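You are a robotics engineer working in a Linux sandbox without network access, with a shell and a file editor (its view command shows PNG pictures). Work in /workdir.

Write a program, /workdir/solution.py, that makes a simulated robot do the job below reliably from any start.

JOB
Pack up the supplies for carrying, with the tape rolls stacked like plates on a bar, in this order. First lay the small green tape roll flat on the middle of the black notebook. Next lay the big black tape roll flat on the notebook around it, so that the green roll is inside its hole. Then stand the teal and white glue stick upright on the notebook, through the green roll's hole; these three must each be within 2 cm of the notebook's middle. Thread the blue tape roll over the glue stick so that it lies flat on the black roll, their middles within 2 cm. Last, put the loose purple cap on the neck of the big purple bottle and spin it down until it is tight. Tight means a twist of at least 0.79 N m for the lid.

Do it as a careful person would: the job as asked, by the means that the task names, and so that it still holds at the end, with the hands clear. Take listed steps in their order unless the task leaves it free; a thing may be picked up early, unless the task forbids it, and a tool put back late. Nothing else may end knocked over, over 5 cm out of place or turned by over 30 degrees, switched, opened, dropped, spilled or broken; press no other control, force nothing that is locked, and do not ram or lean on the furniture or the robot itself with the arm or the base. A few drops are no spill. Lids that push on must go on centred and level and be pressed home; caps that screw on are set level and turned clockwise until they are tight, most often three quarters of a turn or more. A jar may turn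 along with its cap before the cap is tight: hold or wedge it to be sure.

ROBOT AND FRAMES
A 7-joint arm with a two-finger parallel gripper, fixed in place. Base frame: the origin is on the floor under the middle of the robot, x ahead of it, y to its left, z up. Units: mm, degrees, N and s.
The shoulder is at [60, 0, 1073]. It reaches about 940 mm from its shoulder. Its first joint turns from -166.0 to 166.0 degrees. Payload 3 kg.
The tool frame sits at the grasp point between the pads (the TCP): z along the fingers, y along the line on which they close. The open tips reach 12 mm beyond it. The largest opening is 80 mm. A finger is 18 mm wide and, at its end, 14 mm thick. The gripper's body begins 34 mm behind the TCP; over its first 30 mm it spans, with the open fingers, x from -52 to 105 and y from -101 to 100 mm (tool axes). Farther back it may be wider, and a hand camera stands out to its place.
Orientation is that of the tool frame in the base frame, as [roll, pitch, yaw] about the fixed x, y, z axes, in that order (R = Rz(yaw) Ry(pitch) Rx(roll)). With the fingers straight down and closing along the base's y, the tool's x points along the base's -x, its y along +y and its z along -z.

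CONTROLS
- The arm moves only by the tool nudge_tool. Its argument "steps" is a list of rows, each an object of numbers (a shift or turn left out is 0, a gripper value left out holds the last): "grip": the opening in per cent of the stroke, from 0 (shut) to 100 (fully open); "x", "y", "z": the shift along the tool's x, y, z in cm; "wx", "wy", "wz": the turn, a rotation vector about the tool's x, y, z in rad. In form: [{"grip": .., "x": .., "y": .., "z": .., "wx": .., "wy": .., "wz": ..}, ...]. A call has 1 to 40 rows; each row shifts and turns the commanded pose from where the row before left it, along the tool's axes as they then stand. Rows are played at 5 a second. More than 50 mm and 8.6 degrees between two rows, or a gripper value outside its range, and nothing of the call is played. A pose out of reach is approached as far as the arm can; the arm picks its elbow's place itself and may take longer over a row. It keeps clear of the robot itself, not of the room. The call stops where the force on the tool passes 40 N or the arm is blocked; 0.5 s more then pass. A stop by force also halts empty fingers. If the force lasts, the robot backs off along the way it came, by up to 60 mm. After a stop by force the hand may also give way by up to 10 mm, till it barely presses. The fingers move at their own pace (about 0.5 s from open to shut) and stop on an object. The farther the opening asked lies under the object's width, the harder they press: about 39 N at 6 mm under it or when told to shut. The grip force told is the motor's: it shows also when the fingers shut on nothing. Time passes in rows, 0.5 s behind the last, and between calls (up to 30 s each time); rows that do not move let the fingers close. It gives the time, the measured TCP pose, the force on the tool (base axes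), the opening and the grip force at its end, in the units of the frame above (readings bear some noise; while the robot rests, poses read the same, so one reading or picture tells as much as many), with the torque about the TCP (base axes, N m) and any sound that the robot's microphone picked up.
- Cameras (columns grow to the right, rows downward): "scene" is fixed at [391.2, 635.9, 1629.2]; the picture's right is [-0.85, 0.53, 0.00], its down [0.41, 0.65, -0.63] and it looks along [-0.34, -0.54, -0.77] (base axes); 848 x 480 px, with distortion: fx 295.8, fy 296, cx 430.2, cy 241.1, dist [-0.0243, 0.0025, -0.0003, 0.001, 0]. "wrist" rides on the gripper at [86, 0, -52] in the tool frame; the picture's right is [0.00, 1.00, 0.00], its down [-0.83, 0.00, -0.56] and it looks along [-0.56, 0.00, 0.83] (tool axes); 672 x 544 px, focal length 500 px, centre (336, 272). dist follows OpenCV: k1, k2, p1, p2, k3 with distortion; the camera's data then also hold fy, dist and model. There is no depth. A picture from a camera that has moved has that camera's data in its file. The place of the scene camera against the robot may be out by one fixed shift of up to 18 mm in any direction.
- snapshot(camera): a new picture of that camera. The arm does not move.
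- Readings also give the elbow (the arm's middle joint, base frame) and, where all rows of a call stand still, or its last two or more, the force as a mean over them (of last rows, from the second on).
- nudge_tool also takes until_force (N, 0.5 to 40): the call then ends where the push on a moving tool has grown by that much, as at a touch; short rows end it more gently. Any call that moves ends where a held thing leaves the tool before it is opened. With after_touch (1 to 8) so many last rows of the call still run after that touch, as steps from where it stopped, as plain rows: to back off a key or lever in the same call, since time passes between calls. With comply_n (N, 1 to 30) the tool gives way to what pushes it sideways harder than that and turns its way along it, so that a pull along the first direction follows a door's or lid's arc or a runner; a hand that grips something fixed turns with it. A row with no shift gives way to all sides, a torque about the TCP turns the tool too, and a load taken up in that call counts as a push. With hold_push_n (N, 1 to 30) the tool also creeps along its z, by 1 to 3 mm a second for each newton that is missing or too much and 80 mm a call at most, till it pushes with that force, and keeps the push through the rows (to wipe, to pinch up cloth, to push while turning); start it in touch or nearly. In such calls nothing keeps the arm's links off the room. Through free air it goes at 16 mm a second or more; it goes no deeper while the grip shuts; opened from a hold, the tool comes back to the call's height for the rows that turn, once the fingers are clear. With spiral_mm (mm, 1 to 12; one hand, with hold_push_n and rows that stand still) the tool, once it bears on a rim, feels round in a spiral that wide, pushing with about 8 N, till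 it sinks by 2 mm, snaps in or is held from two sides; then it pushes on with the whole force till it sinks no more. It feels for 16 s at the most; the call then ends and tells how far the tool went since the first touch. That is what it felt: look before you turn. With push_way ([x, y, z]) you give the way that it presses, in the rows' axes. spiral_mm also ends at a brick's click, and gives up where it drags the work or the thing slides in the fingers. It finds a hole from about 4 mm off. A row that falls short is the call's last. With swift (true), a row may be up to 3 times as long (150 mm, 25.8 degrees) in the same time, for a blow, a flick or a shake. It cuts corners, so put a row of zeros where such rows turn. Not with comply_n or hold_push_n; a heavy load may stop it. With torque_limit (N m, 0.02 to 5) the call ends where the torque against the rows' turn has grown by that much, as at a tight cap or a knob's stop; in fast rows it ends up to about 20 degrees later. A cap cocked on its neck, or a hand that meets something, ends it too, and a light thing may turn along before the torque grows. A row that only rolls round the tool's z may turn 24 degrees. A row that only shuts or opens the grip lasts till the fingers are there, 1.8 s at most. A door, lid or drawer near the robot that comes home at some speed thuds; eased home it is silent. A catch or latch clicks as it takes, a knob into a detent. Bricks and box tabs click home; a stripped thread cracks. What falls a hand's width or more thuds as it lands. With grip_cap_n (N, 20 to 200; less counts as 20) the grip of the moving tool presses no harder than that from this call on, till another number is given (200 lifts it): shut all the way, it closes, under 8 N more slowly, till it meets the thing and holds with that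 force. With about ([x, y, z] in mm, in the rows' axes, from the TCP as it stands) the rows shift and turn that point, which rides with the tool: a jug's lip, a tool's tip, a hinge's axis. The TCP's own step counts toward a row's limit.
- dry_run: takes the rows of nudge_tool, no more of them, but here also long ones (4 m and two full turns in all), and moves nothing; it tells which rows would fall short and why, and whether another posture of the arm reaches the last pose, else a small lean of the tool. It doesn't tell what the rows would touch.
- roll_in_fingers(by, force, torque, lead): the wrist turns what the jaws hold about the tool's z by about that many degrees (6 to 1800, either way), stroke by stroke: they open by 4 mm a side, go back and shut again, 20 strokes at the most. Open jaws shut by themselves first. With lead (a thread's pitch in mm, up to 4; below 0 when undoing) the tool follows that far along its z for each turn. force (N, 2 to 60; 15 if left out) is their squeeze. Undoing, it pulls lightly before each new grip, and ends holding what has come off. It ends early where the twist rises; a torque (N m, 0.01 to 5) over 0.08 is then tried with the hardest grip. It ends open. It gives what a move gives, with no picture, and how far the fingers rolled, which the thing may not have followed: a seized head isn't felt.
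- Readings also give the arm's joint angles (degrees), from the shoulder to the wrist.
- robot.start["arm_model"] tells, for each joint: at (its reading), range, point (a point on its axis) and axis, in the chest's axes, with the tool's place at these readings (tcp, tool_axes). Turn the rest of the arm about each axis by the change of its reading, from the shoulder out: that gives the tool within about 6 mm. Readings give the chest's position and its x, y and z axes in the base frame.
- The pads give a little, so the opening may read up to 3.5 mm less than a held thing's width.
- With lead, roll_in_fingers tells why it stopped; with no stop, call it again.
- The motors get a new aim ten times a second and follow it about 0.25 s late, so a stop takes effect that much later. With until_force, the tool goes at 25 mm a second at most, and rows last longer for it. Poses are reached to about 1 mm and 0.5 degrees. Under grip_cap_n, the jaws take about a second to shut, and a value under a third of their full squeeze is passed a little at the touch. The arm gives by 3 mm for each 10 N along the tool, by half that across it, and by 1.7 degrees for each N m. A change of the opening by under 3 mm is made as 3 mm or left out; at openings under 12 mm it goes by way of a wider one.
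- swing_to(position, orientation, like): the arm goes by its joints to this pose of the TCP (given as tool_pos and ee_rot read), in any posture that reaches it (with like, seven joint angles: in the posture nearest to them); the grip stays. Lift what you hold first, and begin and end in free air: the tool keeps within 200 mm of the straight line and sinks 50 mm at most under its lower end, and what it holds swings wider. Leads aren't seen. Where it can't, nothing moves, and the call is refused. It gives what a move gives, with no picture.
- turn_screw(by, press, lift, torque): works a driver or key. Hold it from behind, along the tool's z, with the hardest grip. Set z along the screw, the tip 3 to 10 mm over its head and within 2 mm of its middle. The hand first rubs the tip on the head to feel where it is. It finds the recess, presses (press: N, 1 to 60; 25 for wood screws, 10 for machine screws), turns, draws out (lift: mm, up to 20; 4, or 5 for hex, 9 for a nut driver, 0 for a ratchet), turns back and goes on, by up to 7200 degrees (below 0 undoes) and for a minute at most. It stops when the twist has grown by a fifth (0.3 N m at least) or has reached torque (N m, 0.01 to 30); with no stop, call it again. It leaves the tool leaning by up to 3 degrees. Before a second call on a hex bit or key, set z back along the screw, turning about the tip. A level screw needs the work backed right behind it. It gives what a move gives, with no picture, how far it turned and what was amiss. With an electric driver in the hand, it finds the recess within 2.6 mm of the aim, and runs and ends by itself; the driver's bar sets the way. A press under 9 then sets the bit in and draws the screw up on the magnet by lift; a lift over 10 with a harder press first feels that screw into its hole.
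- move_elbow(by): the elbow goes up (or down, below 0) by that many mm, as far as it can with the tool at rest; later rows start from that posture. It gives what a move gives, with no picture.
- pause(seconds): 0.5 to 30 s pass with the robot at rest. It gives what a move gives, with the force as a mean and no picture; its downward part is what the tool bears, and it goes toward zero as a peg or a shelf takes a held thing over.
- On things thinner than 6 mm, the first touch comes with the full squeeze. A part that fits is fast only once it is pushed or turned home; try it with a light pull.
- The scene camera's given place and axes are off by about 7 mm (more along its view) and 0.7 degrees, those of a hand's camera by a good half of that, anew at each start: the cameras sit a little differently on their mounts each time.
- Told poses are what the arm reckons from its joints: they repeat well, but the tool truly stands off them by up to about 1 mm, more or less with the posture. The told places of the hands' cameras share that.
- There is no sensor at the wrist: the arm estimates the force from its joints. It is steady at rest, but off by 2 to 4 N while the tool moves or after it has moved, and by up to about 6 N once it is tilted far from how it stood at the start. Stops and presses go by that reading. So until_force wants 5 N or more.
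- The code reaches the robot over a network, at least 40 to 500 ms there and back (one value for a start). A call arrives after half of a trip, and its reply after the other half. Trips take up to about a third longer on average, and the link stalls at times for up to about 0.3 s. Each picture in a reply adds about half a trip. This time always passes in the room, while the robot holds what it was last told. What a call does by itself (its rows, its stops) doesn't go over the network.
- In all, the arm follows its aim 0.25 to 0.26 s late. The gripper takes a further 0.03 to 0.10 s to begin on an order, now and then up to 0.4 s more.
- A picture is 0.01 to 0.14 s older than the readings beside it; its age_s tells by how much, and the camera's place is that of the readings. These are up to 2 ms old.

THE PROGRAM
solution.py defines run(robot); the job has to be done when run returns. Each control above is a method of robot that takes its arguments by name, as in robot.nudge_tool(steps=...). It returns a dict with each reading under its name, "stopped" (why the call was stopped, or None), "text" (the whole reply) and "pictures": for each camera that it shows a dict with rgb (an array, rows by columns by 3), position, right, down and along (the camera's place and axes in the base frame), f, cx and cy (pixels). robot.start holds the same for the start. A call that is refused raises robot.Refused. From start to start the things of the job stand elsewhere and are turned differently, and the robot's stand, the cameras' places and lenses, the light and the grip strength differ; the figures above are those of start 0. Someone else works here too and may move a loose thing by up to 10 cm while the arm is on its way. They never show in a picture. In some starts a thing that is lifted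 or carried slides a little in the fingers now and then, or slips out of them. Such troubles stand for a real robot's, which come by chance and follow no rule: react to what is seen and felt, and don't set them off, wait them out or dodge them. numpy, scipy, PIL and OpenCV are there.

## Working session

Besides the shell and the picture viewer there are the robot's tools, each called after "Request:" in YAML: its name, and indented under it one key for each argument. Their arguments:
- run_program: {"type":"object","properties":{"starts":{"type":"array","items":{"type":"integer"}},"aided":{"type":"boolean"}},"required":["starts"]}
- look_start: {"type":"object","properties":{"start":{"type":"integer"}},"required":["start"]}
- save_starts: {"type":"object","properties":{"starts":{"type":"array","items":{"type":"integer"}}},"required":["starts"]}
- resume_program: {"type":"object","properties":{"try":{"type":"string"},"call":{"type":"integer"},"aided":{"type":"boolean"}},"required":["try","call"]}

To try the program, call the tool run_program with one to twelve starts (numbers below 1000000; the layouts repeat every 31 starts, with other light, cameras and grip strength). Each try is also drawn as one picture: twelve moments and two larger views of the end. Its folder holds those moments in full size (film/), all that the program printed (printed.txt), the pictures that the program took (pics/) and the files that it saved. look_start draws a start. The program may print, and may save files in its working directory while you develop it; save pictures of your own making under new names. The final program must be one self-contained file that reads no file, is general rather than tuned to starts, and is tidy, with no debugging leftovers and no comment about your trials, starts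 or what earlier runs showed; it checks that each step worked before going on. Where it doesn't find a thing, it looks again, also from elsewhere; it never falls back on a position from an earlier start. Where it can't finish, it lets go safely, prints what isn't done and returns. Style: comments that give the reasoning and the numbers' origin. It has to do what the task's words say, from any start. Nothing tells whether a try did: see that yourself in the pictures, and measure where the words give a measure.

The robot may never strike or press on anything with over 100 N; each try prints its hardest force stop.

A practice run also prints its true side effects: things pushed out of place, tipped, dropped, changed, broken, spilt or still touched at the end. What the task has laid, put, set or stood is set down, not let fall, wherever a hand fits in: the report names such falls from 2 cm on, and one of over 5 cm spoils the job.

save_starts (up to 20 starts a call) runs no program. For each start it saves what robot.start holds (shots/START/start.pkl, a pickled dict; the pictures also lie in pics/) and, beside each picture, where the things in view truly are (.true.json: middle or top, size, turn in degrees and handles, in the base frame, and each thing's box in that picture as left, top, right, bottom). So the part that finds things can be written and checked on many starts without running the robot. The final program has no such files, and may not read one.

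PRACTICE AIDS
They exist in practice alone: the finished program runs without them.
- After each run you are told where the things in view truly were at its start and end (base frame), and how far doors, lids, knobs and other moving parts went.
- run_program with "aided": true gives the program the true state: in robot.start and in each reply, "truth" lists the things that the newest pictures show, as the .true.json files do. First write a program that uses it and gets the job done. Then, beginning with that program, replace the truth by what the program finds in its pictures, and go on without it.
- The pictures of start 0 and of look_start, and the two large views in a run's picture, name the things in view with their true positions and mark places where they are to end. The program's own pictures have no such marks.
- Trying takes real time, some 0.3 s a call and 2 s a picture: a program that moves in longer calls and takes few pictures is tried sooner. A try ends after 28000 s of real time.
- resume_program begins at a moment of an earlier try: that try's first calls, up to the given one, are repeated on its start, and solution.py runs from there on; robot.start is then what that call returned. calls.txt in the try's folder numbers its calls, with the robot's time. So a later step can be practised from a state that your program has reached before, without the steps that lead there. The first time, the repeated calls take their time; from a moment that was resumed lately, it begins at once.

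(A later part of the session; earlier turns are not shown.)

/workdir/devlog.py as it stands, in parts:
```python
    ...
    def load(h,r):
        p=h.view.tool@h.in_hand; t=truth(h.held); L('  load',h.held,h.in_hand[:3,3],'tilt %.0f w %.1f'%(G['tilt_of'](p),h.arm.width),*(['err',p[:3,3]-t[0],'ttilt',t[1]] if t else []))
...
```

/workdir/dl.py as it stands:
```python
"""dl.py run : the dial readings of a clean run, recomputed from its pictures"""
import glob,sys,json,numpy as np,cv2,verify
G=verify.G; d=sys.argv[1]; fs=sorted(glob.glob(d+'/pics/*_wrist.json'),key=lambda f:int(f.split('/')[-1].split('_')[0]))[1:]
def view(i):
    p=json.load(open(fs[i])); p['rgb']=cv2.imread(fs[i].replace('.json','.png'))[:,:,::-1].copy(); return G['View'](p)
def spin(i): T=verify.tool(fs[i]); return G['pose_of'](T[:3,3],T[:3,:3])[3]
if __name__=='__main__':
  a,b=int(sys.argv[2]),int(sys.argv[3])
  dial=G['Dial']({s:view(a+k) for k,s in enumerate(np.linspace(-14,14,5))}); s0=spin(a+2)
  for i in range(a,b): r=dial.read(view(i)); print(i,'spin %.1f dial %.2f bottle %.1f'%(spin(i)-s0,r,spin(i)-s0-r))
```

Request:
run_program:
  starts: [336,344,422,429,406,409,410,416,453,404,405,407]

```text
start 336: the program ran to its end; ended at 798 s after 591 calls; force stops 3, the hardest at 40 N; side effects: none; picture: runs/070_start336/film.png
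truly, at the start (base frame, mm): insulating tape middle [400.0, 466.0, 919.0], turned 50.0 degrees; notebook middle [443.0, 320.0, 916.0], turned -45.0 degrees; duct tape middle [656.0, 259.0, 934.0], turned 42.0 degrees; glue stick middle [594.0, 136.0, 958.0], turned -80.0 degrees; masking tape middle [778.0, 90.0, 922.0], turned -33.0 degrees; laundry detergent middle [269.0, 502.0, 1051.0], turned -149.0 degrees
truly, at the end (base frame, mm): insulating tape middle [442.0, 318.0, 932.0], turned -66.0 degrees; notebook middle [443.0, 320.0, 916.0], turned -45.0 degrees; duct tape middle [440.0, 318.0, 947.0], turned 57.0 degrees; glue stick middle [443.0, 320.0, 971.0], turned -56.0 degrees; masking tape middle [450.0, 313.0, 983.0], turned 4.0 degrees; laundry detergent middle [269.0, 503.0, 1051.0], turned -149.0 degrees; lid middle [269.0, 503.0, 1177.0], turned -154.0 degrees
truly, parts that move: tool drawer slides from 0 (shut) to 420 (open) mm: 0 at the start, 0 to 0 on the way, 0 at the end
Trouble: stopped in row 4: the held thing left the tool; the commanded pose is now the measured one
Trouble: stopped in row 3: the held thing left the tool; the commanded pose is now the measured one
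Trouble: the stack has been disturbed
Trouble: stopped in row 13: the held thing left the tool; the commanded pose is now the measured one
Trouble: the cap is not tight yet
Trouble: not found: the cap
Trouble: not found: the cap
Trouble: not found: the cap
Trouble: not found: the cap
Trouble: not found: the cap
Not done: the cap is not screwed on tight

start 344: the program ran to its end; ended at 525 s after 339 calls; force stops 0; side effects: none; picture: runs/070_start344/film.png
truly, at the start (base frame, mm): insulating tape middle [209.0, 462.0, 919.0], turned 56.0 degrees; notebook middle [400.0, 374.0, 916.0], turned 23.0 degrees; duct tape middle [700.0, 345.0, 934.0], turned -47.0 degrees; glue stick middle [726.0, 211.0, 958.0], turned -64.0 degrees; masking tape middle [609.0, 100.0, 922.0], turned -122.0 degrees; laundry detergent middle [294.0, 627.0, 1051.0], turned -27.0 degrees
truly, at the end (base frame, mm): insulating tape middle [401.0, 376.0, 932.0], turned 32.0 degrees; notebook middle [400.0, 374.0, 916.0], turned 23.0 degrees; duct tape middle [398.0, 375.0, 947.0], turned -27.0 degrees; glue stick middle [401.0, 378.0, 971.0], turned -28.0 degrees; masking tape middle [390.0, 378.0, 983.0], turned -91.0 degrees; laundry detergent middle [295.0, 628.0, 1051.0], turned -27.0 degrees; lid middle [295.0, 628.0, 1177.0], turned 144.0 degrees
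truly, parts that move: tool drawer slides from 0 (shut) to 420 (open) mm: 0 at the start, 0 to 0 on the way, 0 at the end; kettle switch turns from 0 (shut) to 14 (open) degrees: 0 at the start, 0 to 0 on the way, 0 at the end; kettle lid turns from 0 (shut) to 82 (open) degrees: -0 at the start, -0 to -0 on the way, -0 at the end
Done.

start 422: the program ran to its end; ended at 1179 s after 729 calls; force stops 5, the hardest at 40 N; side effects: none; picture: runs/070_start422/film.png
truly, at the start (base frame, mm): insulating tape middle [274.0, 514.0, 919.0], turned -124.0 degrees; notebook middle [571.0, 346.0, 916.0], turned 29.0 degrees; duct tape middle [855.0, 363.0, 934.0], turned -149.0 degrees; glue stick middle [430.0, 290.0, 958.0], turned -68.0 degrees; masking tape middle [750.0, 63.0, 922.0], turned -36.0 degrees; laundry detergent middle [238.0, 745.0, 1051.0], turned -34.0 degrees
truly, at the end (base frame, mm): insulating tape middle [577.0, 346.0, 932.0], turned -161.0 degrees; notebook middle [571.0, 346.0, 916.0], turned 29.0 degrees; duct tape middle [576.0, 349.0, 947.0], turned -122.0 degrees; glue stick middle [576.0, 347.0, 971.0], turned -68.0 degrees; masking tape middle [565.0, 352.0, 983.0], turned 1.0 degrees; laundry detergent middle [237.0, 745.0, 1051.0], turned -35.0 degrees
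truly, parts that move: tool drawer slides from 0 (shut) to 420 (open) mm: 0 at the start, 0 to 0 on the way, 0 at the end; kettle lid turns from 0 (shut) to 82 (open) degrees: -0 at the start, -0 to -0 on the way, -0 at the end; kettle switch turns from 0 (shut) to 14 (open) degrees: 0 at the start, 0 to 0 on the way, 0 at the end; tape drawer slides from 0 (shut) to 420 (open) mm: 0 at the start, 0 to 0 on the way, 0 at the end
Trouble: the cap is not tight yet
Trouble: the cap is not tight yet
Done.

start 429: the program ran to its end; ended at 671 s after 338 calls; force stops 0; side effects: none; picture: runs/070_start429/film.png
truly, at the start (base frame, mm): insulating tape middle [400.0, 466.0, 919.0], turned 50.0 degrees; notebook middle [443.0, 320.0, 916.0], turned -45.0 degrees; duct tape middle [655.0, 260.0, 934.0], turned 42.0 degrees; glue stick middle [594.0, 136.0, 958.0], turned -80.0 degrees; masking tape middle [778.0, 91.0, 922.0], turned -33.0 degrees; laundry detergent middle [269.0, 502.0, 1051.0], turned -148.0 degrees
truly, at the end (base frame, mm): insulating tape middle [445.0, 320.0, 932.0], turned -22.0 degrees; notebook middle [443.0, 320.0, 916.0], turned -45.0 degrees; duct tape middle [443.0, 317.0, 947.0], turned 61.0 degrees; glue stick middle [445.0, 321.0, 971.0], turned -42.0 degrees; masking tape middle [450.0, 315.0, 983.0], turned -8.0 degrees; laundry detergent middle [269.0, 502.0, 1051.0], turned -148.0 degrees; lid middle [269.0, 502.0, 1177.0], turned 151.0 degrees
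truly, parts that move: kettle switch turns from 0 (shut) to 14 (open) degrees: 0 at the start, 0 to 0 on the way, 0 at the end; kettle lid turns from 0 (shut) to 82 (open) degrees: -0 at the start, -0 to -0 on the way, -0 at the end; tool drawer slides from 0 (shut) to 420 (open) mm: 0 at the start, 0 to 0 on the way, 0 at the end
Trouble: stopped in row 6: the held thing left the tool; the commanded pose is now the measured one
Done.

start 406: the program ran to its end; ended at 485 s after 326 calls; force stops 1, the hardest at 40 N; side effects: none; picture: runs/070_start406/film.png
truly, at the start (base frame, mm): insulating tape middle [209.0, 462.0, 919.0], turned 56.0 degrees; notebook middle [400.0, 374.0, 916.0], turned 23.0 degrees; duct tape middle [700.0, 345.0, 934.0], turned -47.0 degrees; glue stick middle [726.0, 211.0, 958.0], turned -64.0 degrees; masking tape middle [609.0, 100.0, 922.0], turned -122.0 degrees; laundry detergent middle [294.0, 627.0, 1051.0], turned -27.0 degrees; lid middle [142.0, 608.0, 930.0], turned 45.0 degrees
truly, at the end (base frame, mm): insulating tape middle [403.0, 372.0, 932.0], turned 28.0 degrees; notebook middle [400.0, 374.0, 916.0], turned 23.0 degrees; duct tape middle [402.0, 372.0, 947.0], turned -34.0 degrees; glue stick middle [403.0, 372.0, 971.0], turned -29.0 degrees; masking tape middle [394.0, 375.0, 983.0], turned -87.0 degrees; laundry detergent middle [293.0, 628.0, 1051.0], turned -27.0 degrees; lid middle [293.0, 628.0, 1177.0], turned 158.0 degrees
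truly, parts that move: tool drawer slides from 0 (shut) to 420 (open) mm: 0 at the start, 0 to 0 on the way, 0 at the end
Done.

start 409: the program ran to its end; ended at 563 s after 333 calls; force stops 0; side effects: none; picture: runs/070_start409/film.png
truly, at the start (base frame, mm): insulating tape middle [260.0, 397.0, 919.0], turned -143.0 degrees; notebook middle [509.0, 368.0, 916.0], turned 45.0 degrees; duct tape middle [808.0, 97.0, 934.0], turned 58.0 degrees; glue stick middle [473.0, 184.0, 958.0], turned 127.0 degrees; masking tape middle [605.0, 133.0, 922.0], turned -135.0 degrees; laundry detergent middle [364.0, 499.0, 1051.0], turned -150.0 degrees
truly, at the end (base frame, mm): insulating tape middle [512.0, 371.0, 932.0], turned -164.0 degrees; notebook middle [509.0, 368.0, 916.0], turned 45.0 degrees; duct tape middle [513.0, 370.0, 947.0], turned 69.0 degrees; glue stick middle [512.0, 372.0, 971.0], turned 151.0 degrees; masking tape middle [504.0, 371.0, 983.0], turned -69.0 degrees; laundry detergent middle [363.0, 499.0, 1051.0], turned -150.0 degrees; lid middle [363.0, 499.0, 1177.0], turned 131.0 degrees
truly, parts that move: tool drawer slides from 0 (shut) to 420 (open) mm: 0 at the start, 0 to 0 on the way, 0 at the end; kettle switch turns from 0 (shut) to 14 (open) degrees: 0 at the start, 0 to 0 on the way, 0 at the end; kettle lid turns from 0 (shut) to 82 (open) degrees: -0 at the start, -0 to -0 on the way, -0 at the end; tape drawer slides from 0 (shut) to 420 (open) mm: 0 at the start, 0 to 0 on the way, 0 at the end
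Trouble: stopped in row 14: the held thing left the tool; the commanded pose is now the measured one
Done.

start 410: the program crashed; ended at 432 s after 360 calls; force stops 3, the hardest at 40 N; side effects: none; picture: runs/070_start410/film.png
truly, at the start (base frame, mm): insulating tape middle [214.0, 469.0, 919.0], turned 92.0 degrees; notebook middle [483.0, 303.0, 916.0], turned 61.0 degrees; duct tape middle [833.0, 61.0, 934.0], turned -147.0 degrees; glue stick middle [535.0, 140.0, 958.0], turned -129.0 degrees; masking tape middle [711.0, 166.0, 922.0], turned 77.0 degrees; laundry detergent middle [361.0, 544.0, 1051.0], turned 45.0 degrees; lid middle [177.0, 573.0, 930.0], turned 45.0 degrees
truly, at the end (base frame, mm): notebook middle [483.0, 303.0, 916.0], turned 61.0 degrees; duct tape middle [489.0, 302.0, 947.0], turned -87.0 degrees; masking tape middle [493.0, 295.0, 983.0], turned 92.0 degrees; laundry detergent middle [362.0, 545.0, 1051.0], turned 45.0 degrees; lid middle [362.0, 545.0, 1177.0], turned 136.0 degrees; tape measure middle [481.0, 608.0, 943.0], turned 115.0 degrees; door key middle [369.0, 697.0, 911.0], turned 75.0 degrees; pencil middle [622.0, 452.0, 914.0], turned 127.0 degrees; marker pen middle [665.0, 509.0, 919.0], turned 142.0 degrees
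truly, parts that move: tool drawer slides from 0 (shut) to 420 (open) mm: 0 at the start, 0 to 0 on the way, 0 at the end; kettle switch turns from 0 (shut) to 14 (open) degrees: 0 at the start, 0 to 0 on the way, 0 at the end
Trouble: the cap is not tight yet
Trouble: not found: the cap
Traceback (most recent call last):
  File "solution.py", line 1396, in run
    if not job.step():
           ~~~~~~~~^^
  File "solution.py", line 1350, in step
    astray = [name for name in (*STACK, 'cap') if self.astray(name)]
                                                  ~~~~~~~~~~~^^^^^^
  File "solution.py", line 1168, in astray
    return (name not in self.placed + ['cap'] * self.capped and not ready
                                      ~~~~~~~~^~~~~~~~~~~~~
TypeError: can't multiply sequence by non-int of type 'numpy.bool'

start 416: the program ran to its end; ended at 520 s after 337 calls; force stops 0; side effects: none; picture: runs/070_start416/film.png
truly, at the start (base frame, mm): insulating tape middle [228.0, 512.0, 919.0], turned 19.0 degrees; notebook middle [465.0, 397.0, 916.0], turned 76.0 degrees; duct tape middle [735.0, 254.0, 934.0], turned -137.0 degrees; glue stick middle [571.0, 223.0, 958.0], turned 41.0 degrees; masking tape middle [792.0, 25.0, 922.0], turned -20.0 degrees; laundry detergent middle [320.0, 687.0, 1051.0], turned 126.0 degrees
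truly, at the end (base frame, mm): insulating tape middle [462.0, 400.0, 932.0], turned -5.0 degrees; notebook middle [465.0, 397.0, 916.0], turned 76.0 degrees; duct tape middle [460.0, 400.0, 947.0], turned -103.0 degrees; glue stick middle [462.0, 400.0, 971.0], turned 66.0 degrees; masking tape middle [471.0, 395.0, 983.0], turned 15.0 degrees; laundry detergent middle [318.0, 684.0, 1051.0], turned 126.0 degrees; lid middle [318.0, 684.0, 1177.0], turned 169.0 degrees
truly, parts that move: tool drawer slides from 0 (shut) to 420 (open) mm: 0 at the start, 0 to 0 on the way, 0 at the end; kettle switch turns from 0 (shut) to 14 (open) degrees: 0 at the start, 0 to 0 on the way, 0 at the end; kettle lid turns from 0 (shut) to 82 (open) degrees: -0 at the start, -0 to -0 on the way, -0 at the end
Done.

start 453: the program crashed; ended at 371 s after 316 calls; force stops 3, the hardest at 40 N; side effects: none; picture: runs/070_start453/film.png
truly, at the start (base frame, mm): insulating tape middle [274.0, 514.0, 919.0], turned -124.0 degrees; notebook middle [571.0, 346.0, 916.0], turned 29.0 degrees; duct tape middle [855.0, 363.0, 934.0], turned -149.0 degrees; glue stick middle [430.0, 290.0, 958.0], turned -68.0 degrees; masking tape middle [750.0, 63.0, 922.0], turned -36.0 degrees; laundry detergent middle [238.0, 745.0, 1051.0], turned -34.0 degrees
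truly, at the end (base frame, mm): notebook middle [571.0, 346.0, 916.0], turned 29.0 degrees; duct tape middle [574.0, 352.0, 947.0], turned -124.0 degrees; glue stick middle [575.0, 350.0, 971.0], turned -68.0 degrees; masking tape middle [581.0, 344.0, 983.0], turned -9.0 degrees; laundry detergent middle [237.0, 746.0, 1051.0], turned -35.0 degrees; lid middle [237.0, 746.0, 1177.0], turned 159.0 degrees
truly, parts that move: tool drawer slides from 0 (shut) to 420 (open) mm: 0 at the start, 0 to 0 on the way, 0 at the end; kettle lid turns from 0 (shut) to 82 (open) degrees: -0 at the start, -0 to -0 on the way, -0 at the end; spare socket switch turns from -10 (shut) to 10 (open) degrees: -10 at the start, -10 to -10 on the way, -10 at the end; kettle switch turns from 0 (shut) to 14 (open) degrees: 0 at the start, 0 to 0 on the way, 0 at the end; tape drawer slides from 0 (shut) to 420 (open) mm: 0 at the start, 0 to 0 on the way, 0 at the end
Trouble: the cap is not tight yet
Traceback (most recent call last):
  File "solution.py", line 1396, in run
    if not job.step():
           ~~~~~~~~^^
  File "solution.py", line 1350, in step
    astray = [name for name in (*STACK, 'cap') if self.astray(name)]
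                                                  ~~~~~~~~~~~^^^^^^
  File "solution.py", line 1168, in astray
    return (name not in self.placed + ['cap'] * self.capped and not ready
                                      ~~~~~~~~^~~~~~~~~~~~~
TypeError: can't multiply sequence by non-int of type 'numpy.bool'

start 404: the program ran to its end; ended at 475 s after 326 calls; force stops 1, the hardest at 40 N; side effects: none; picture: runs/070_start404/film.png
truly, at the start (base frame, mm): insulating tape middle [168.0, 478.0, 919.0], turned -134.0 degrees; notebook middle [463.0, 357.0, 916.0], turned 149.0 degrees; duct tape middle [769.0, 321.0, 934.0], turned 165.0 degrees; glue stick middle [526.0, 195.0, 958.0], turned -96.0 degrees; masking tape middle [817.0, 30.0, 922.0], turned -175.0 degrees; laundry detergent middle [349.0, 572.0, 1051.0], turned -51.0 degrees
truly, at the end (base frame, mm): insulating tape middle [461.0, 360.0, 932.0], turned -158.0 degrees; notebook middle [463.0, 357.0, 916.0], turned 149.0 degrees; duct tape middle [460.0, 360.0, 947.0], turned -172.0 degrees; glue stick middle [461.0, 362.0, 971.0], turned -84.0 degrees; masking tape middle [452.0, 365.0, 983.0], turned -126.0 degrees; laundry detergent middle [351.0, 573.0, 1051.0], turned -50.0 degrees; lid middle [351.0, 573.0, 1177.0], turned 155.0 degrees
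truly, parts that move: tool drawer slides from 0 (shut) to 420 (open) mm: 0 at the start, 0 to 0 on the way, 0 at the end; kettle lid turns from 0 (shut) to 82 (open) degrees: -0 at the start, -0 to -0 on the way, -0 at the end; kettle switch turns from 0 (shut) to 14 (open) degrees: 0 at the start, 0 to 0 on the way, 0 at the end; tape drawer slides from 0 (shut) to 420 (open) mm: 0 at the start, 0 to 0 on the way, 0 at the end
Done.

start 405: the program ran to its end; ended at 564 s after 251 calls; force stops 0; side effects: insulating tape is still touched; insulating tape doesn't lie flat; picture: runs/070_start405/film.png
truly, at the start (base frame, mm): insulating tape middle [505.0, 420.0, 919.0], turned -72.0 degrees; notebook middle [652.0, 215.0, 916.0], turned 137.0 degrees; duct tape middle [824.0, 329.0, 934.0], turned -169.0 degrees; glue stick middle [438.0, 286.0, 958.0], turned -156.0 degrees; masking tape middle [782.0, 37.0, 922.0], turned -89.0 degrees; laundry detergent middle [325.0, 483.0, 1051.0], turned -110.0 degrees
truly, at the end (base frame, mm): insulating tape middle [12.0, 538.0, 1380.0], turned -91.0 degrees; notebook middle [652.0, 215.0, 916.0], turned 137.0 degrees; duct tape middle [824.0, 329.0, 934.0], turned -169.0 degrees; glue stick middle [438.0, 286.0, 958.0], turned -156.0 degrees; masking tape middle [782.0, 37.0, 922.0], turned -89.0 degrees; laundry detergent middle [325.0, 483.0, 1051.0], turned -110.0 degrees
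Trouble: stopped in row 3: the held thing left the tool; the commanded pose is now the measured one
Trouble: not found: the green tape roll
Trouble: not found: the green tape roll
Trouble: not found: the green tape roll
Trouble: not found: the green tape roll
Trouble: not found: the green tape roll
Not done: the green tape roll is not in its place; the black tape roll is not in its place; the glue stick is not in its place; the blue tape roll is not in its place; the cap is not screwed on tight

start 407: the program ran to its end; ended at 785 s after 396 calls; force stops 0; side effects: none; picture: runs/070_start407/film.png
truly, at the start (base frame, mm): insulating tape middle [338.0, 213.0, 919.0], turned 38.0 degrees; notebook middle [545.0, 191.0, 916.0], turned 45.0 degrees; duct tape middle [678.0, 32.0, 934.0], turned 40.0 degrees; glue stick middle [409.0, 85.0, 958.0], turned 34.0 degrees; masking tape middle [731.0, -157.0, 922.0], turned 86.0 degrees; laundry detergent middle [569.0, 527.0, 1051.0], turned 123.0 degrees
truly, at the end (base frame, mm): insulating tape middle [546.0, 195.0, 932.0], turned 25.0 degrees; notebook middle [545.0, 191.0, 916.0], turned 45.0 degrees; duct tape middle [546.0, 194.0, 947.0], turned 64.0 degrees; glue stick middle [546.0, 195.0, 971.0], turned 47.0 degrees; masking tape middle [539.0, 202.0, 983.0], turned 123.0 degrees; laundry detergent middle [567.0, 525.0, 1051.0], turned 123.0 degrees; lid middle [567.0, 525.0, 1177.0], turned 132.0 degrees
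truly, parts that move: tool drawer slides from 0 (shut) to 420 (open) mm: 0 at the start, 0 to 0 on the way, 0 at the end; kettle switch turns from 0 (shut) to 14 (open) degrees: 0 at the start, 0 to 0 on the way, 0 at the end
Done.
```

```bash
cd /workdir; cat mp.py; for s in 336 410 453 405 422; do echo == $s; ls runs/070_start$s/pics/*_wrist.png | wc -l; done; grep -n "" runs/070_start405/calls.txt | sed -n 25,75p | cut -c1-220
```

```text
"""mp.py run first last [step] : montage of the wrist pictures first..last (by order), with tool poses"""
import glob,sys,numpy as np,cv2,verify
np.set_printoptions(suppress=True); d=sys.argv[1]; fs=sorted(glob.glob(d+'/pics/*_wrist.json'),key=lambda f:int(f.split('/')[-1].split('_')[0]))[1:]
sn=[l.split() for l in open(d+'/calls.txt') if 'snapshot' in l]
idx=list(range(len(fs)))[int(sys.argv[2]):int(sys.argv[3]):int(sys.argv[4]) if len(sys.argv)>4 else 1]
ims=[]
for i in idx:
    T=verify.tool(fs[i]); q=verify.G['pose_of'](T[:3,3],T[:3,:3]); print(i,fs[i].split('/')[-1],'call',sn[i][0],sn[i][1],np.round(q,1))
    im=cv2.resize(cv2.imread(fs[i].replace('.json','.png')),(448,363),interpolation=cv2.INTER_AREA); cv2.putText(im,'%d c%s'%(i,sn[i][0]),(5,20),0,0.7,(0,255,255),2); ims.append(im)
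while len(ims)%4: ims.append(ims[0]*0)
cv2.imwrite('tmp.png',np.vstack([np.hstack(ims[k:k+4]) for k in range(0,len(ims),4)]))
== 336
179
== 410
85
== 453
65
== 405
105
== 422
112
25:25 26.7 s snapshot
26:26 46.5 s nudge_tool
27:27 50.9 s nudge_tool
28:28 51.6 s nudge_tool
29:29 51.8 s snapshot
30:30 53.3 s nudge_tool
31:31 53.4 s snapshot
32:32 54.3 s nudge_tool
33:33 56.3 s nudge_tool
34:34 57.8 s nudge_tool
35:35 59.2 s nudge_tool
36:36 60.2 s nudge_tool
37:37 62.1 s nudge_tool
38:38 67.8 s nudge_tool
39:39 69.3 s nudge_tool
40:40 73.6 s nudge_tool
41:41 73.7 s snapshot
42:42 80.9 s nudge_tool
43:43 81.0 s snapshot
44:44 87.5 s nudge_tool
45:45 87.5 s snapshot
46:46 98.5 s nudge_tool
47:47 99.9 s nudge_tool
48:48 101.5 s move_elbow
49:49 101.6 s snapshot
50:50 108.2 s nudge_tool
51:51 110.1 s move_elbow
52:52 114.5 s nudge_tool
53:53 114.6 s snapshot
54:54 117.7 s swing_to
55:55 117.8 s snapshot
56:56 119.8 s swing_to
57:57 119.9 s snapshot
58:58 121.9 s swing_to
59:59 122.0 s snapshot
60:60 124.1 s swing_to
61:61 124.2 s snapshot
62:62 126.2 s swing_to
63:63 126.3 s snapshot
64:64 128.5 s swing_to
65:65 128.6 s snapshot
66:66 130.6 s swing_to
67:67 130.7 s snapshot
68:68 132.9 s swing_to
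69:69 133.0 s snapshot
70:70 135.2 s swing_to
71:71 135.3 s snapshot
72:72 137.5 s swing_to
73:73 137.6 s snapshot
74:74 139.7 s swing_to
75:75 139.8 s snapshot
```

View /workdir/runs/070_start405/film.png

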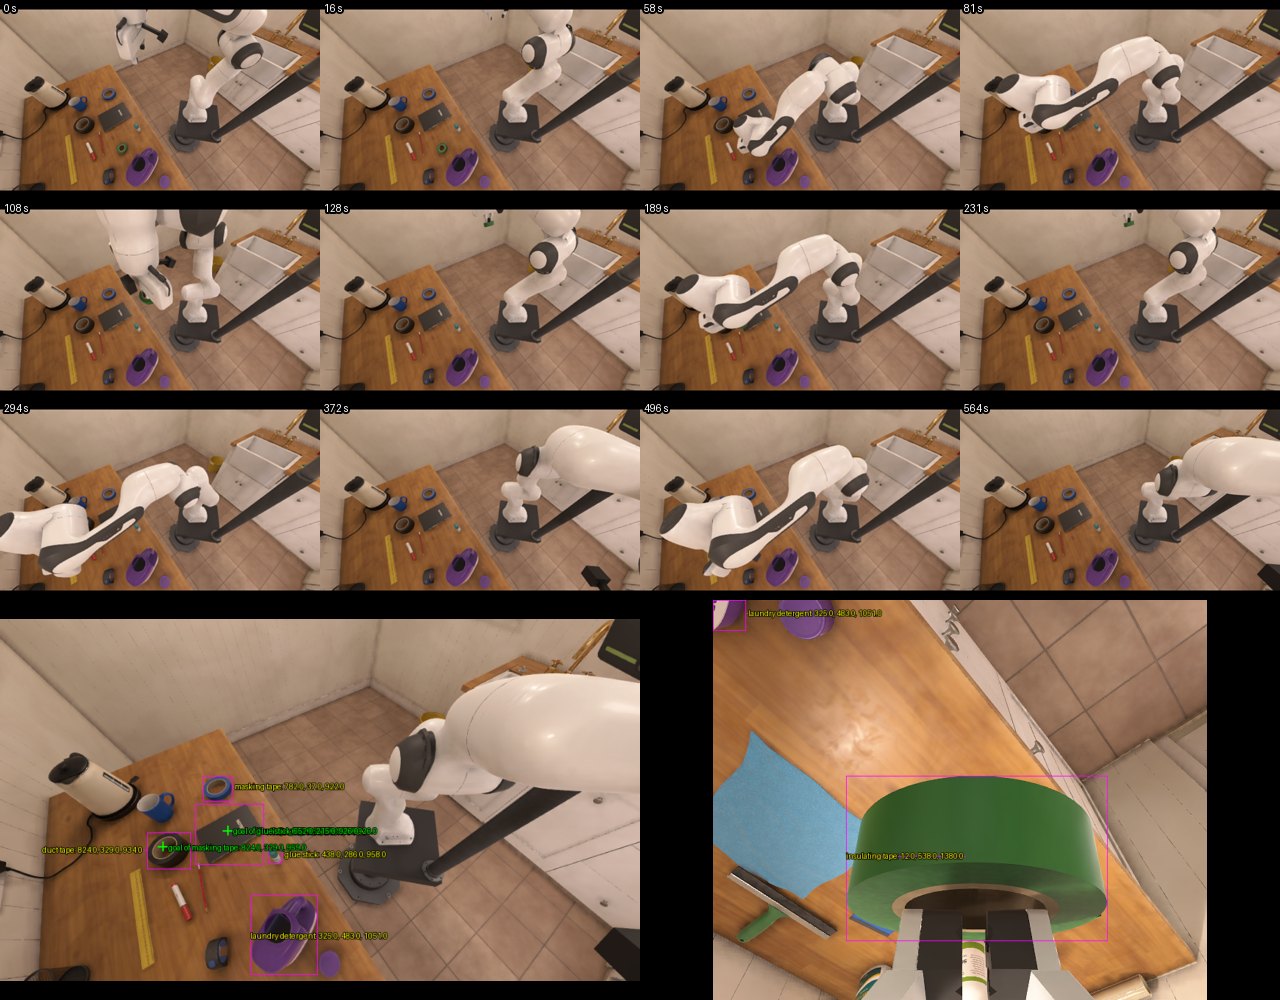

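```bash
cd /workdir; cp solution.py src_check.py; cat tcap.py; python3 mp.py runs/070_start410 58 74; cp tmp.png tmp_a.png; python3 mp.py runs/070_start453 60 64 | tail -4; python3 mp.py runs/070_start336 0 178 | awk '{print}' | sed -n 70,104p
```

```text
import sys,numpy as np,time
sys.argv=['x','runs/069_start344']
import dl; G=dl.G; np.set_printoptions(precision=1,suppress=True)
import json,cv2
def pic(i):
    p=json.load(open(dl.fs[i])); p['rgb']=cv2.imread(dl.fs[i].replace('.json','.png'))[:,:,::-1].copy(); return p
P=[pic(i) for i in range(12)]; err=G['calibrate'](P,80)[0]; print(err)
V=lambda i:G['View'](pic(i),err,G['finger_corners'](80))
views=[V(i) for i in range(12)]; b=G['Bench'](views)
for n in G['WORDS']: b.find_afar(n,views)
print(b.level,b.places['mouth'][:3,3]); b.level=910.
for i in (122,123,124,139,140,155):
  for bel in ([292,628,1179],[305,622,1179]):
    b.places['cap']=G['place_of'](bel); v=V(i); r=b.find_near('cap',v); p=b.places['cap']
    print(i,r,p[:3,3]-[309,620,1177],'tilt %.0f'%G['tilt_of'](p),G['outline_match'](v,G['SHAPES']['cap'],p[None],1.5,.45),b.tell_ends(v),'%.0f'%G['tilt_of'](b.places['cap']))
58 267_wrist.json call 234 280.8 [ 360.4  542.3 1161.8  -34.2   -0.1   -0.3]
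59 277_wrist.json call 243 290.8 [ 360.   542.5 1161.8  -34.4   -0.1   -0.3]
60 294_wrist.json call 259 307.4 [ 359.5  542.9 1161.4  -19.6    0.1   -0.8]
61 302_wrist.json call 267 315.6 [ 360.7  543.4 1161.5  -24.7    0.1   -1.1]
62 318_wrist.json call 282 331.5 [ 360.1  543.3 1161.5  -29.6    0.    -0.7]
63 326_wrist.json call 289 338.2 [ 360.5  542.7 1161.7  -34.9   -0.1   -0.9]
64 342_wrist.json call 304 353.8 [ 360.5  543.  1161.7  -23.8   -0.1   -0.7]
65 348_wrist.json call 310 359.4 [ 360.6  543.2 1161.7  -28.7   -0.    -0.9]
66 359_wrist.json call 320 371.3 [ 313.9  455.6 1398.5    0.3   -0.1    0.3]
67 361_wrist.json call 322 374.5 [ 369.6  587.4 1224.8   -0.2   -0.     0.4]
68 363_wrist.json call 324 384.8 [ 410.6  644.1 1264.7  169.6   -0.1   30. ]
69 369_wrist.json call 328 398.0 [ -27.6  340.8 1388.     0.1    0.     1.9]
70 371_wrist.json call 330 401.0 [ 104.1  356.4 1388.2   -0.2    0.1    2.1]
71 373_wrist.json call 332 402.5 [ 251.3  304.4 1388.2    0.1   -0.     2.1]
72 375_wrist.json call 334 404.0 [ 362.3  194.9 1388.2    0.2   -0.1    1.9]
73 377_wrist.json call 336 405.7 [ 416.6   48.9 1388.4   -0.    -0.2    1.9]
60 313_wrist.json call 277 329.5 [ 237.1  743.  1166.2  -13.8   -0.   -12.2]
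61 331_wrist.json call 294 347.7 [ 236.6  744.8 1166.2   -3.1    0.   -12.4]
62 339_wrist.json call 302 356.1 [ 236.3  744.6 1165.9   -7.7    0.1  -12.1]
63 353_wrist.json call 315 371.3 [ 197.   581.3 1352.6   -0.2    0.2  -20. ]
69 269_wrist.json call 234 304.9 [ 267.5  502.4 1167.2  -24.4   -0.     0. ]
70 271_wrist.json call 236 306.0 [ 267.7  502.5 1167.3  -17.6    0.     0. ]
71 277_wrist.json call 242 312.5 [ 268.   502.  1164.3  -45.5    0.    -0.3]
72 286_wrist.json call 250 321.9 [ 268.4  502.  1164.1  -45.3    0.    -0.2]
73 294_wrist.json call 258 331.3 [ 268.8  502.  1163.6  -45.3   -0.2   -0.2]
74 303_wrist.json call 266 340.8 [ 268.   501.9 1163.4  -45.4    0.    -0.1]
75 311_wrist.json call 274 350.0 [ 268.3  502.1 1163.   -45.3   -0.    -0.2]
76 320_wrist.json call 282 359.6 [ 268.1  501.9 1162.8  -45.2   -0.1   -0.2]
77 328_wrist.json call 290 369.4 [ 268.2  501.9 1162.3  -45.6   -0.1   -0.3]
78 338_wrist.json call 299 379.8 [ 268.4  501.9 1162.1  -45.5   -0.    -0.4]
79 346_wrist.json call 307 389.2 [ 267.6  502.7 1161.9  -45.     0.1   -0.2]
80 355_wrist.json call 315 399.0 [ 267.6  503.  1161.7  -44.8   -0.1   -0.3]
81 369_wrist.json call 328 413.1 [ 267.7  502.9 1161.8  -30.3   -0.    -0.5]
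82 375_wrist.json call 334 420.2 [ 269.3  503.  1161.4  -35.     0.    -0.9]
83 389_wrist.json call 347 434.6 [ 269.2  503.  1161.6  -40.4    0.    -0.5]
84 395_wrist.json call 353 440.7 [ 269.7  503.2 1161.7  -44.9   -0.    -0.8]
85 408_wrist.json call 366 455.6 [ 269.   503.5 1161.8  -34.    -0.    -0.8]
86 415_wrist.json call 372 461.8 [ 269.2  504.2 1161.5  -39.3   -0.1   -0.9]
87 425_wrist.json call 382 474.2 [ 230.5  409.5 1399.5   -0.1    0.2    0.1]
88 427_wrist.json call 384 477.3 [ 295.2  560.2 1212.9   -0.     0.2    0.2]
89 430_wrist.json call 386 484.4 [ 309.1  539.1 1258.7   99.6   -0.    -0.1]
90 432_wrist.json call 388 491.5 [ 238.   619.7 1273.4  170.9    0.1   10.3]
91 435_wrist.json call 391 501.8 [ 113.   574.6 1258.7  -89.8    0.2    0.3]
92 439_wrist.json call 394 509.0 [ -21.7  351.8 1385.7    0.1    0.1    1.6]
93 442_wrist.json call 396 512.2 [ 103.2  356.7 1387.9    0.     0.1    2.1]
94 444_wrist.json call 398 513.8 [ 249.8  304.9 1388.2   -0.3    0.1    2.3]
95 446_wrist.json call 400 515.4 [ 361.3  195.5 1388.2    0.1   -0.1    2.2]
96 448_wrist.json call 402 516.9 [ 416.1   49.3 1388.1   -0.1    0.     2.4]
97 450_wrist.json call 404 518.5 [ 403.2 -105.3 1388.3    0.2   -0.1    2.2]
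98 452_wrist.json call 406 520.2 [ 327.1 -241.1 1388.     0.3   -0.1    2.2]
99 454_wrist.json call 408 521.8 [ 199.1 -331.8 1388.2    0.4   -0.1    2. ]
100 456_wrist.json call 410 523.7 [ 375.  -450.9 1329.     0.3    0.     2.1]
101 458_wrist.json call 412 525.5 [ 557.8 -231.6 1329.9   -0.     0.     2.1]
102 460_wrist.json call 414 527.2 [ 606.8   48.4 1329.5   -0.1   -0.1    2. ]
103 462_wrist.json call 416 529.7 [ 510.5  314.8 1329.7   -0.2    0.     2.1]
```

View /workdir/tmp_a.png

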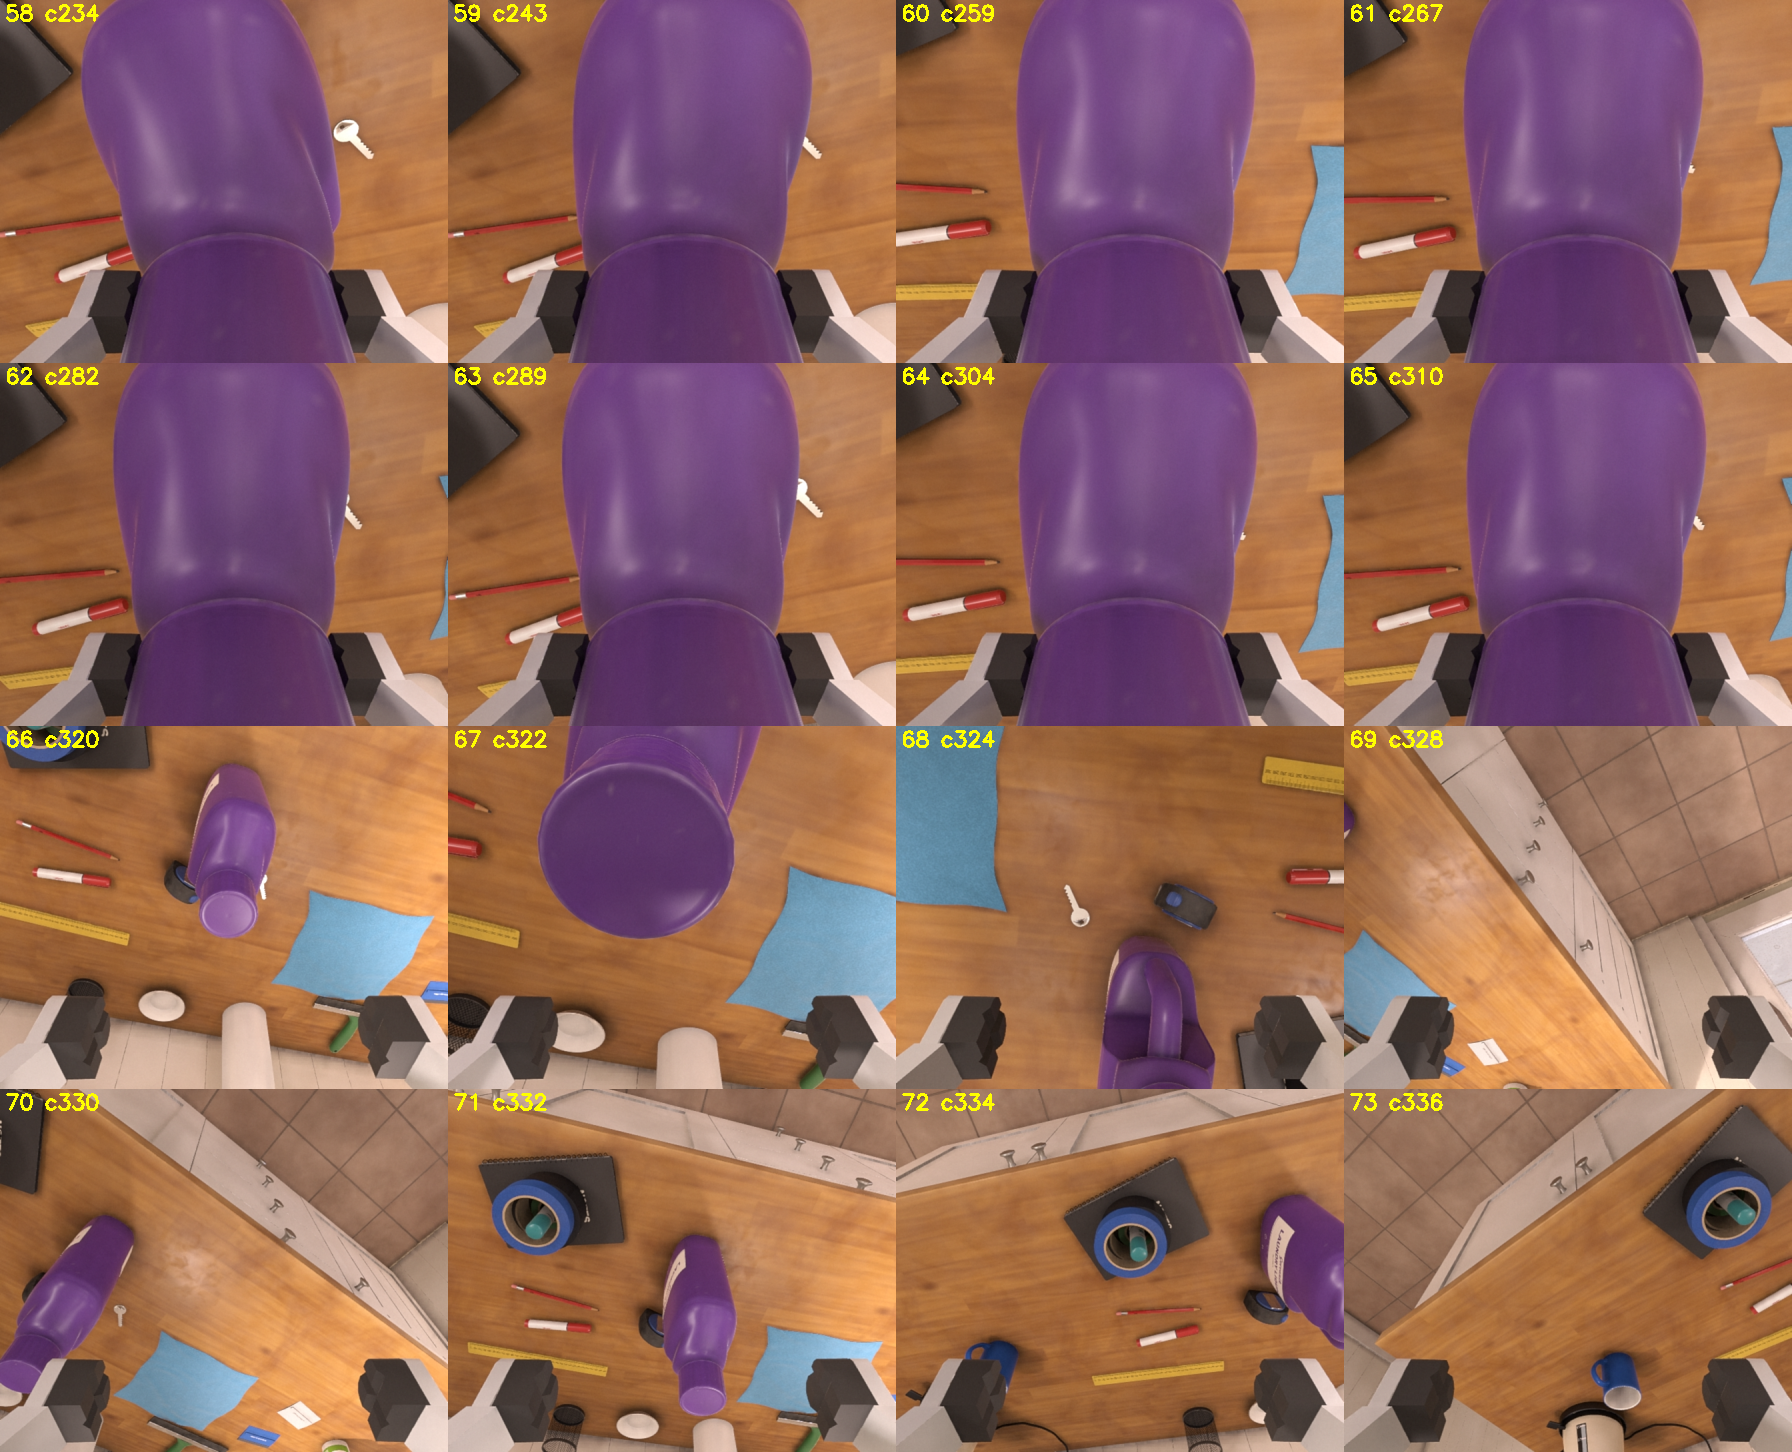

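```bash
cd /workdir; cat dl.py; python3 mp.py runs/070_start422 0 111 | awk '$7>1300 || $8>1300 || $9>1300' | tail -12; cat > tcap2.py <<'E'
import sys,glob,json,cv2,runpy,numpy as np
G=runpy.run_path('solution.py'); np.set_printoptions(precision=1,suppress=True)
def test(d,idx,true):
    fs=sorted(glob.glob(d+'/pics/*_wrist.json'),key=lambda f:int(f.split('/')[-1].split('_')[0]))[1:]
    def pic(i):
        p=json.load(open(fs[i])); p['rgb']=cv2.imread(fs[i].replace('.json','.png'))[:,:,::-1].copy(); return p
    err=G['calibrate']([pic(i) for i in range(12)],80)[0]
    for i in idx:
        v=G['View'](pic(i),err,G['finger_corners'](80))
        for off in ([0,0],[12,-10],[-14,8],[0,16]):
            m=np.array([true[0]+off[0],true[1]+off[1],910+252.5])
            c,cm=G['refine'](v,G['SHAPES']['cap'],G['place_of'](m+[0,0,14.5]),[8,8,0,0,0,0],(7,4,2,1),0.45)
            p,pm=G['refine'](v,G['SHAPES']['mouth'],G['place_of'](m),[8,8,0,0,0,0],(7,4,2,1),0.45)
            print(d[-12:],i,off,'cap',c[:2,3]-true,'%.2f'%cm,' mouth',p[:2,3]-true,'%.2f'%pm)
for a in sys.argv[1:]:
    d,i,x,y=a.split(':'); test('runs/'+d,[int(k) for k in i.split(',')],np.array([float(x),float(y)]))
E
python3 tcap2.py 070_start410:66:362:545 070_start336:87:269:503 070_start453:63:237:746 069_start344:122:309:620
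```

```text
"""dl.py run : the dial readings of a clean run, recomputed from its pictures"""
import glob,sys,json,numpy as np,cv2,verify
G=verify.G; d=sys.argv[1]; fs=sorted(glob.glob(d+'/pics/*_wrist.json'),key=lambda f:int(f.split('/')[-1].split('_')[0]))[1:]
def view(i):
    p=json.load(open(fs[i])); p['rgb']=cv2.imread(fs[i].replace('.json','.png'))[:,:,::-1].copy(); return G['View'](p)
def spin(i): T=verify.tool(fs[i]); return G['pose_of'](T[:3,3],T[:3,:3])[3]
if __name__=='__main__':
  a,b=int(sys.argv[2]),int(sys.argv[3])
  dial=G['Dial']({s:view(a+k) for k,s in enumerate(np.linspace(-14,14,5))}); s0=spin(a+2)
  for i in range(a,b): r=dial.read(view(i)); print(i,'spin %.1f dial %.2f bottle %.1f'%(spin(i)-s0,r,spin(i)-s0-r))
4 013_wrist.json call 11 12.2 [ 334.5  276.8 1379.2   -0.3    0.1    2.1]
5 015_wrist.json call 13 14.3 [ 192.7  367.  1379.1   -0.1   -0.     1.9]
6 019_wrist.json call 15 17.4 [  25.2  388.4 1379.7    0.2   -0.     2.1]
7 021_wrist.json call 17 19.7 [ 154.9  542.4 1329.7   -0.1   -0.     1.8]
8 023_wrist.json call 19 22.3 [ 412.6  421.2 1329.5    0.1   -0.2    2. ]
9 026_wrist.json call 21 25.0 [ 576.   189.8 1329.5    0.     0.1    2.2]
10 028_wrist.json call 23 27.2 [ 600.   -94.6 1329.8   -0.1    0.2    1.9]
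11 031_wrist.json call 25 30.0 [ 481.9 -352.  1329.4    0.2   -0.1    2.3]
65 366_wrist.json call 325 442.8 [ 197.   580.6 1353.7    0.1    0.3  -19.8]
66 368_wrist.json call 327 445.7 [ 204.8  613.4 1363.5   -0.1    0.2  -10.2]
89 597_wrist.json call 544 831.9 [ 197.8  580.9 1353.4    0.1   -0.3  -19.8]
90 599_wrist.json call 546 834.6 [ 204.7  613.3 1363.4    0.1   -0.4  -10. ]
070_start410 66 [0, 0] cap [-1.1 -3.2] 0.50  mouth [-14.9 -13.1] 0.10
070_start410 66 [12, -10] cap [-1.1 -3.2] 0.50  mouth [-14.9 -13.1] 0.10
070_start410 66 [-14, 8] cap [-1.1 -3.3] 0.50  mouth [-14.9 -13.1] 0.10
070_start410 66 [0, 16] cap [-1.1 -3.3] 0.50  mouth [-14.9 -13.1] 0.10
070_start336 87 [0, 0] cap [-1.3 -1.1] 0.36  mouth [-24.1 -21. ] 0.17
070_start336 87 [12, -10] cap [  7.8 -31.6] 0.33  mouth [ 12.6 -29.8] 0.10
070_start336 87 [-14, 8] cap [-1.3 -1.1] 0.36  mouth [-24.1 -21. ] 0.17
070_start336 87 [0, 16] cap [-1.3 -1.1] 0.36  mouth [-24.1 -21. ] 0.17
070_start453 63 [0, 0] cap [0.4 0.1] 0.51  mouth [ 1.1 -5.4] 0.15
070_start453 63 [12, -10] cap [0.4 0.1] 0.51  mouth [ 0.9 -6.1] 0.15
070_start453 63 [-14, 8] cap [0.4 0.1] 0.51  mouth [ 0.9 -6.1] 0.15
070_start453 63 [0, 16] cap [0.4 0.1] 0.51  mouth [ 0.9 -6.1] 0.15
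069_start344 122 [0, 0] cap [-0.6  2.1] 0.59  mouth [ -3.4 -14.6] 0.13
069_start344 122 [12, -10] cap [-0.6  2. ] 0.59  mouth [ -3.3 -14.4] 0.13
069_start344 122 [-14, 8] cap [-0.6  2.1] 0.59  mouth [ -4.6 -17.7] 0.12
069_start344 122 [0, 16] cap [-0.6  2. ] 0.59  mouth [ -4.8 -18. ] 0.12
```

```bash
cd /workdir; python3 - <<'E'
import glob,cv2,numpy as np
ims=[]
for d,i in [('070_start410',66),('070_start336',87),('070_start336',88),('070_start453',63),('070_start422',65),('069_start344',122)]:
    fs=sorted(glob.glob('runs/'+d+'/pics/*_wrist.json'),key=lambda f:int(f.split('/')[-1].split('_')[0]))[1:]
    ims.append(cv2.imread(fs[i].replace('.json','.png')))
cv2.imwrite('tmp.png',np.vstack([np.hstack(ims[:3]),np.hstack(ims[3:])]))
E
```

```text
(no output)
```

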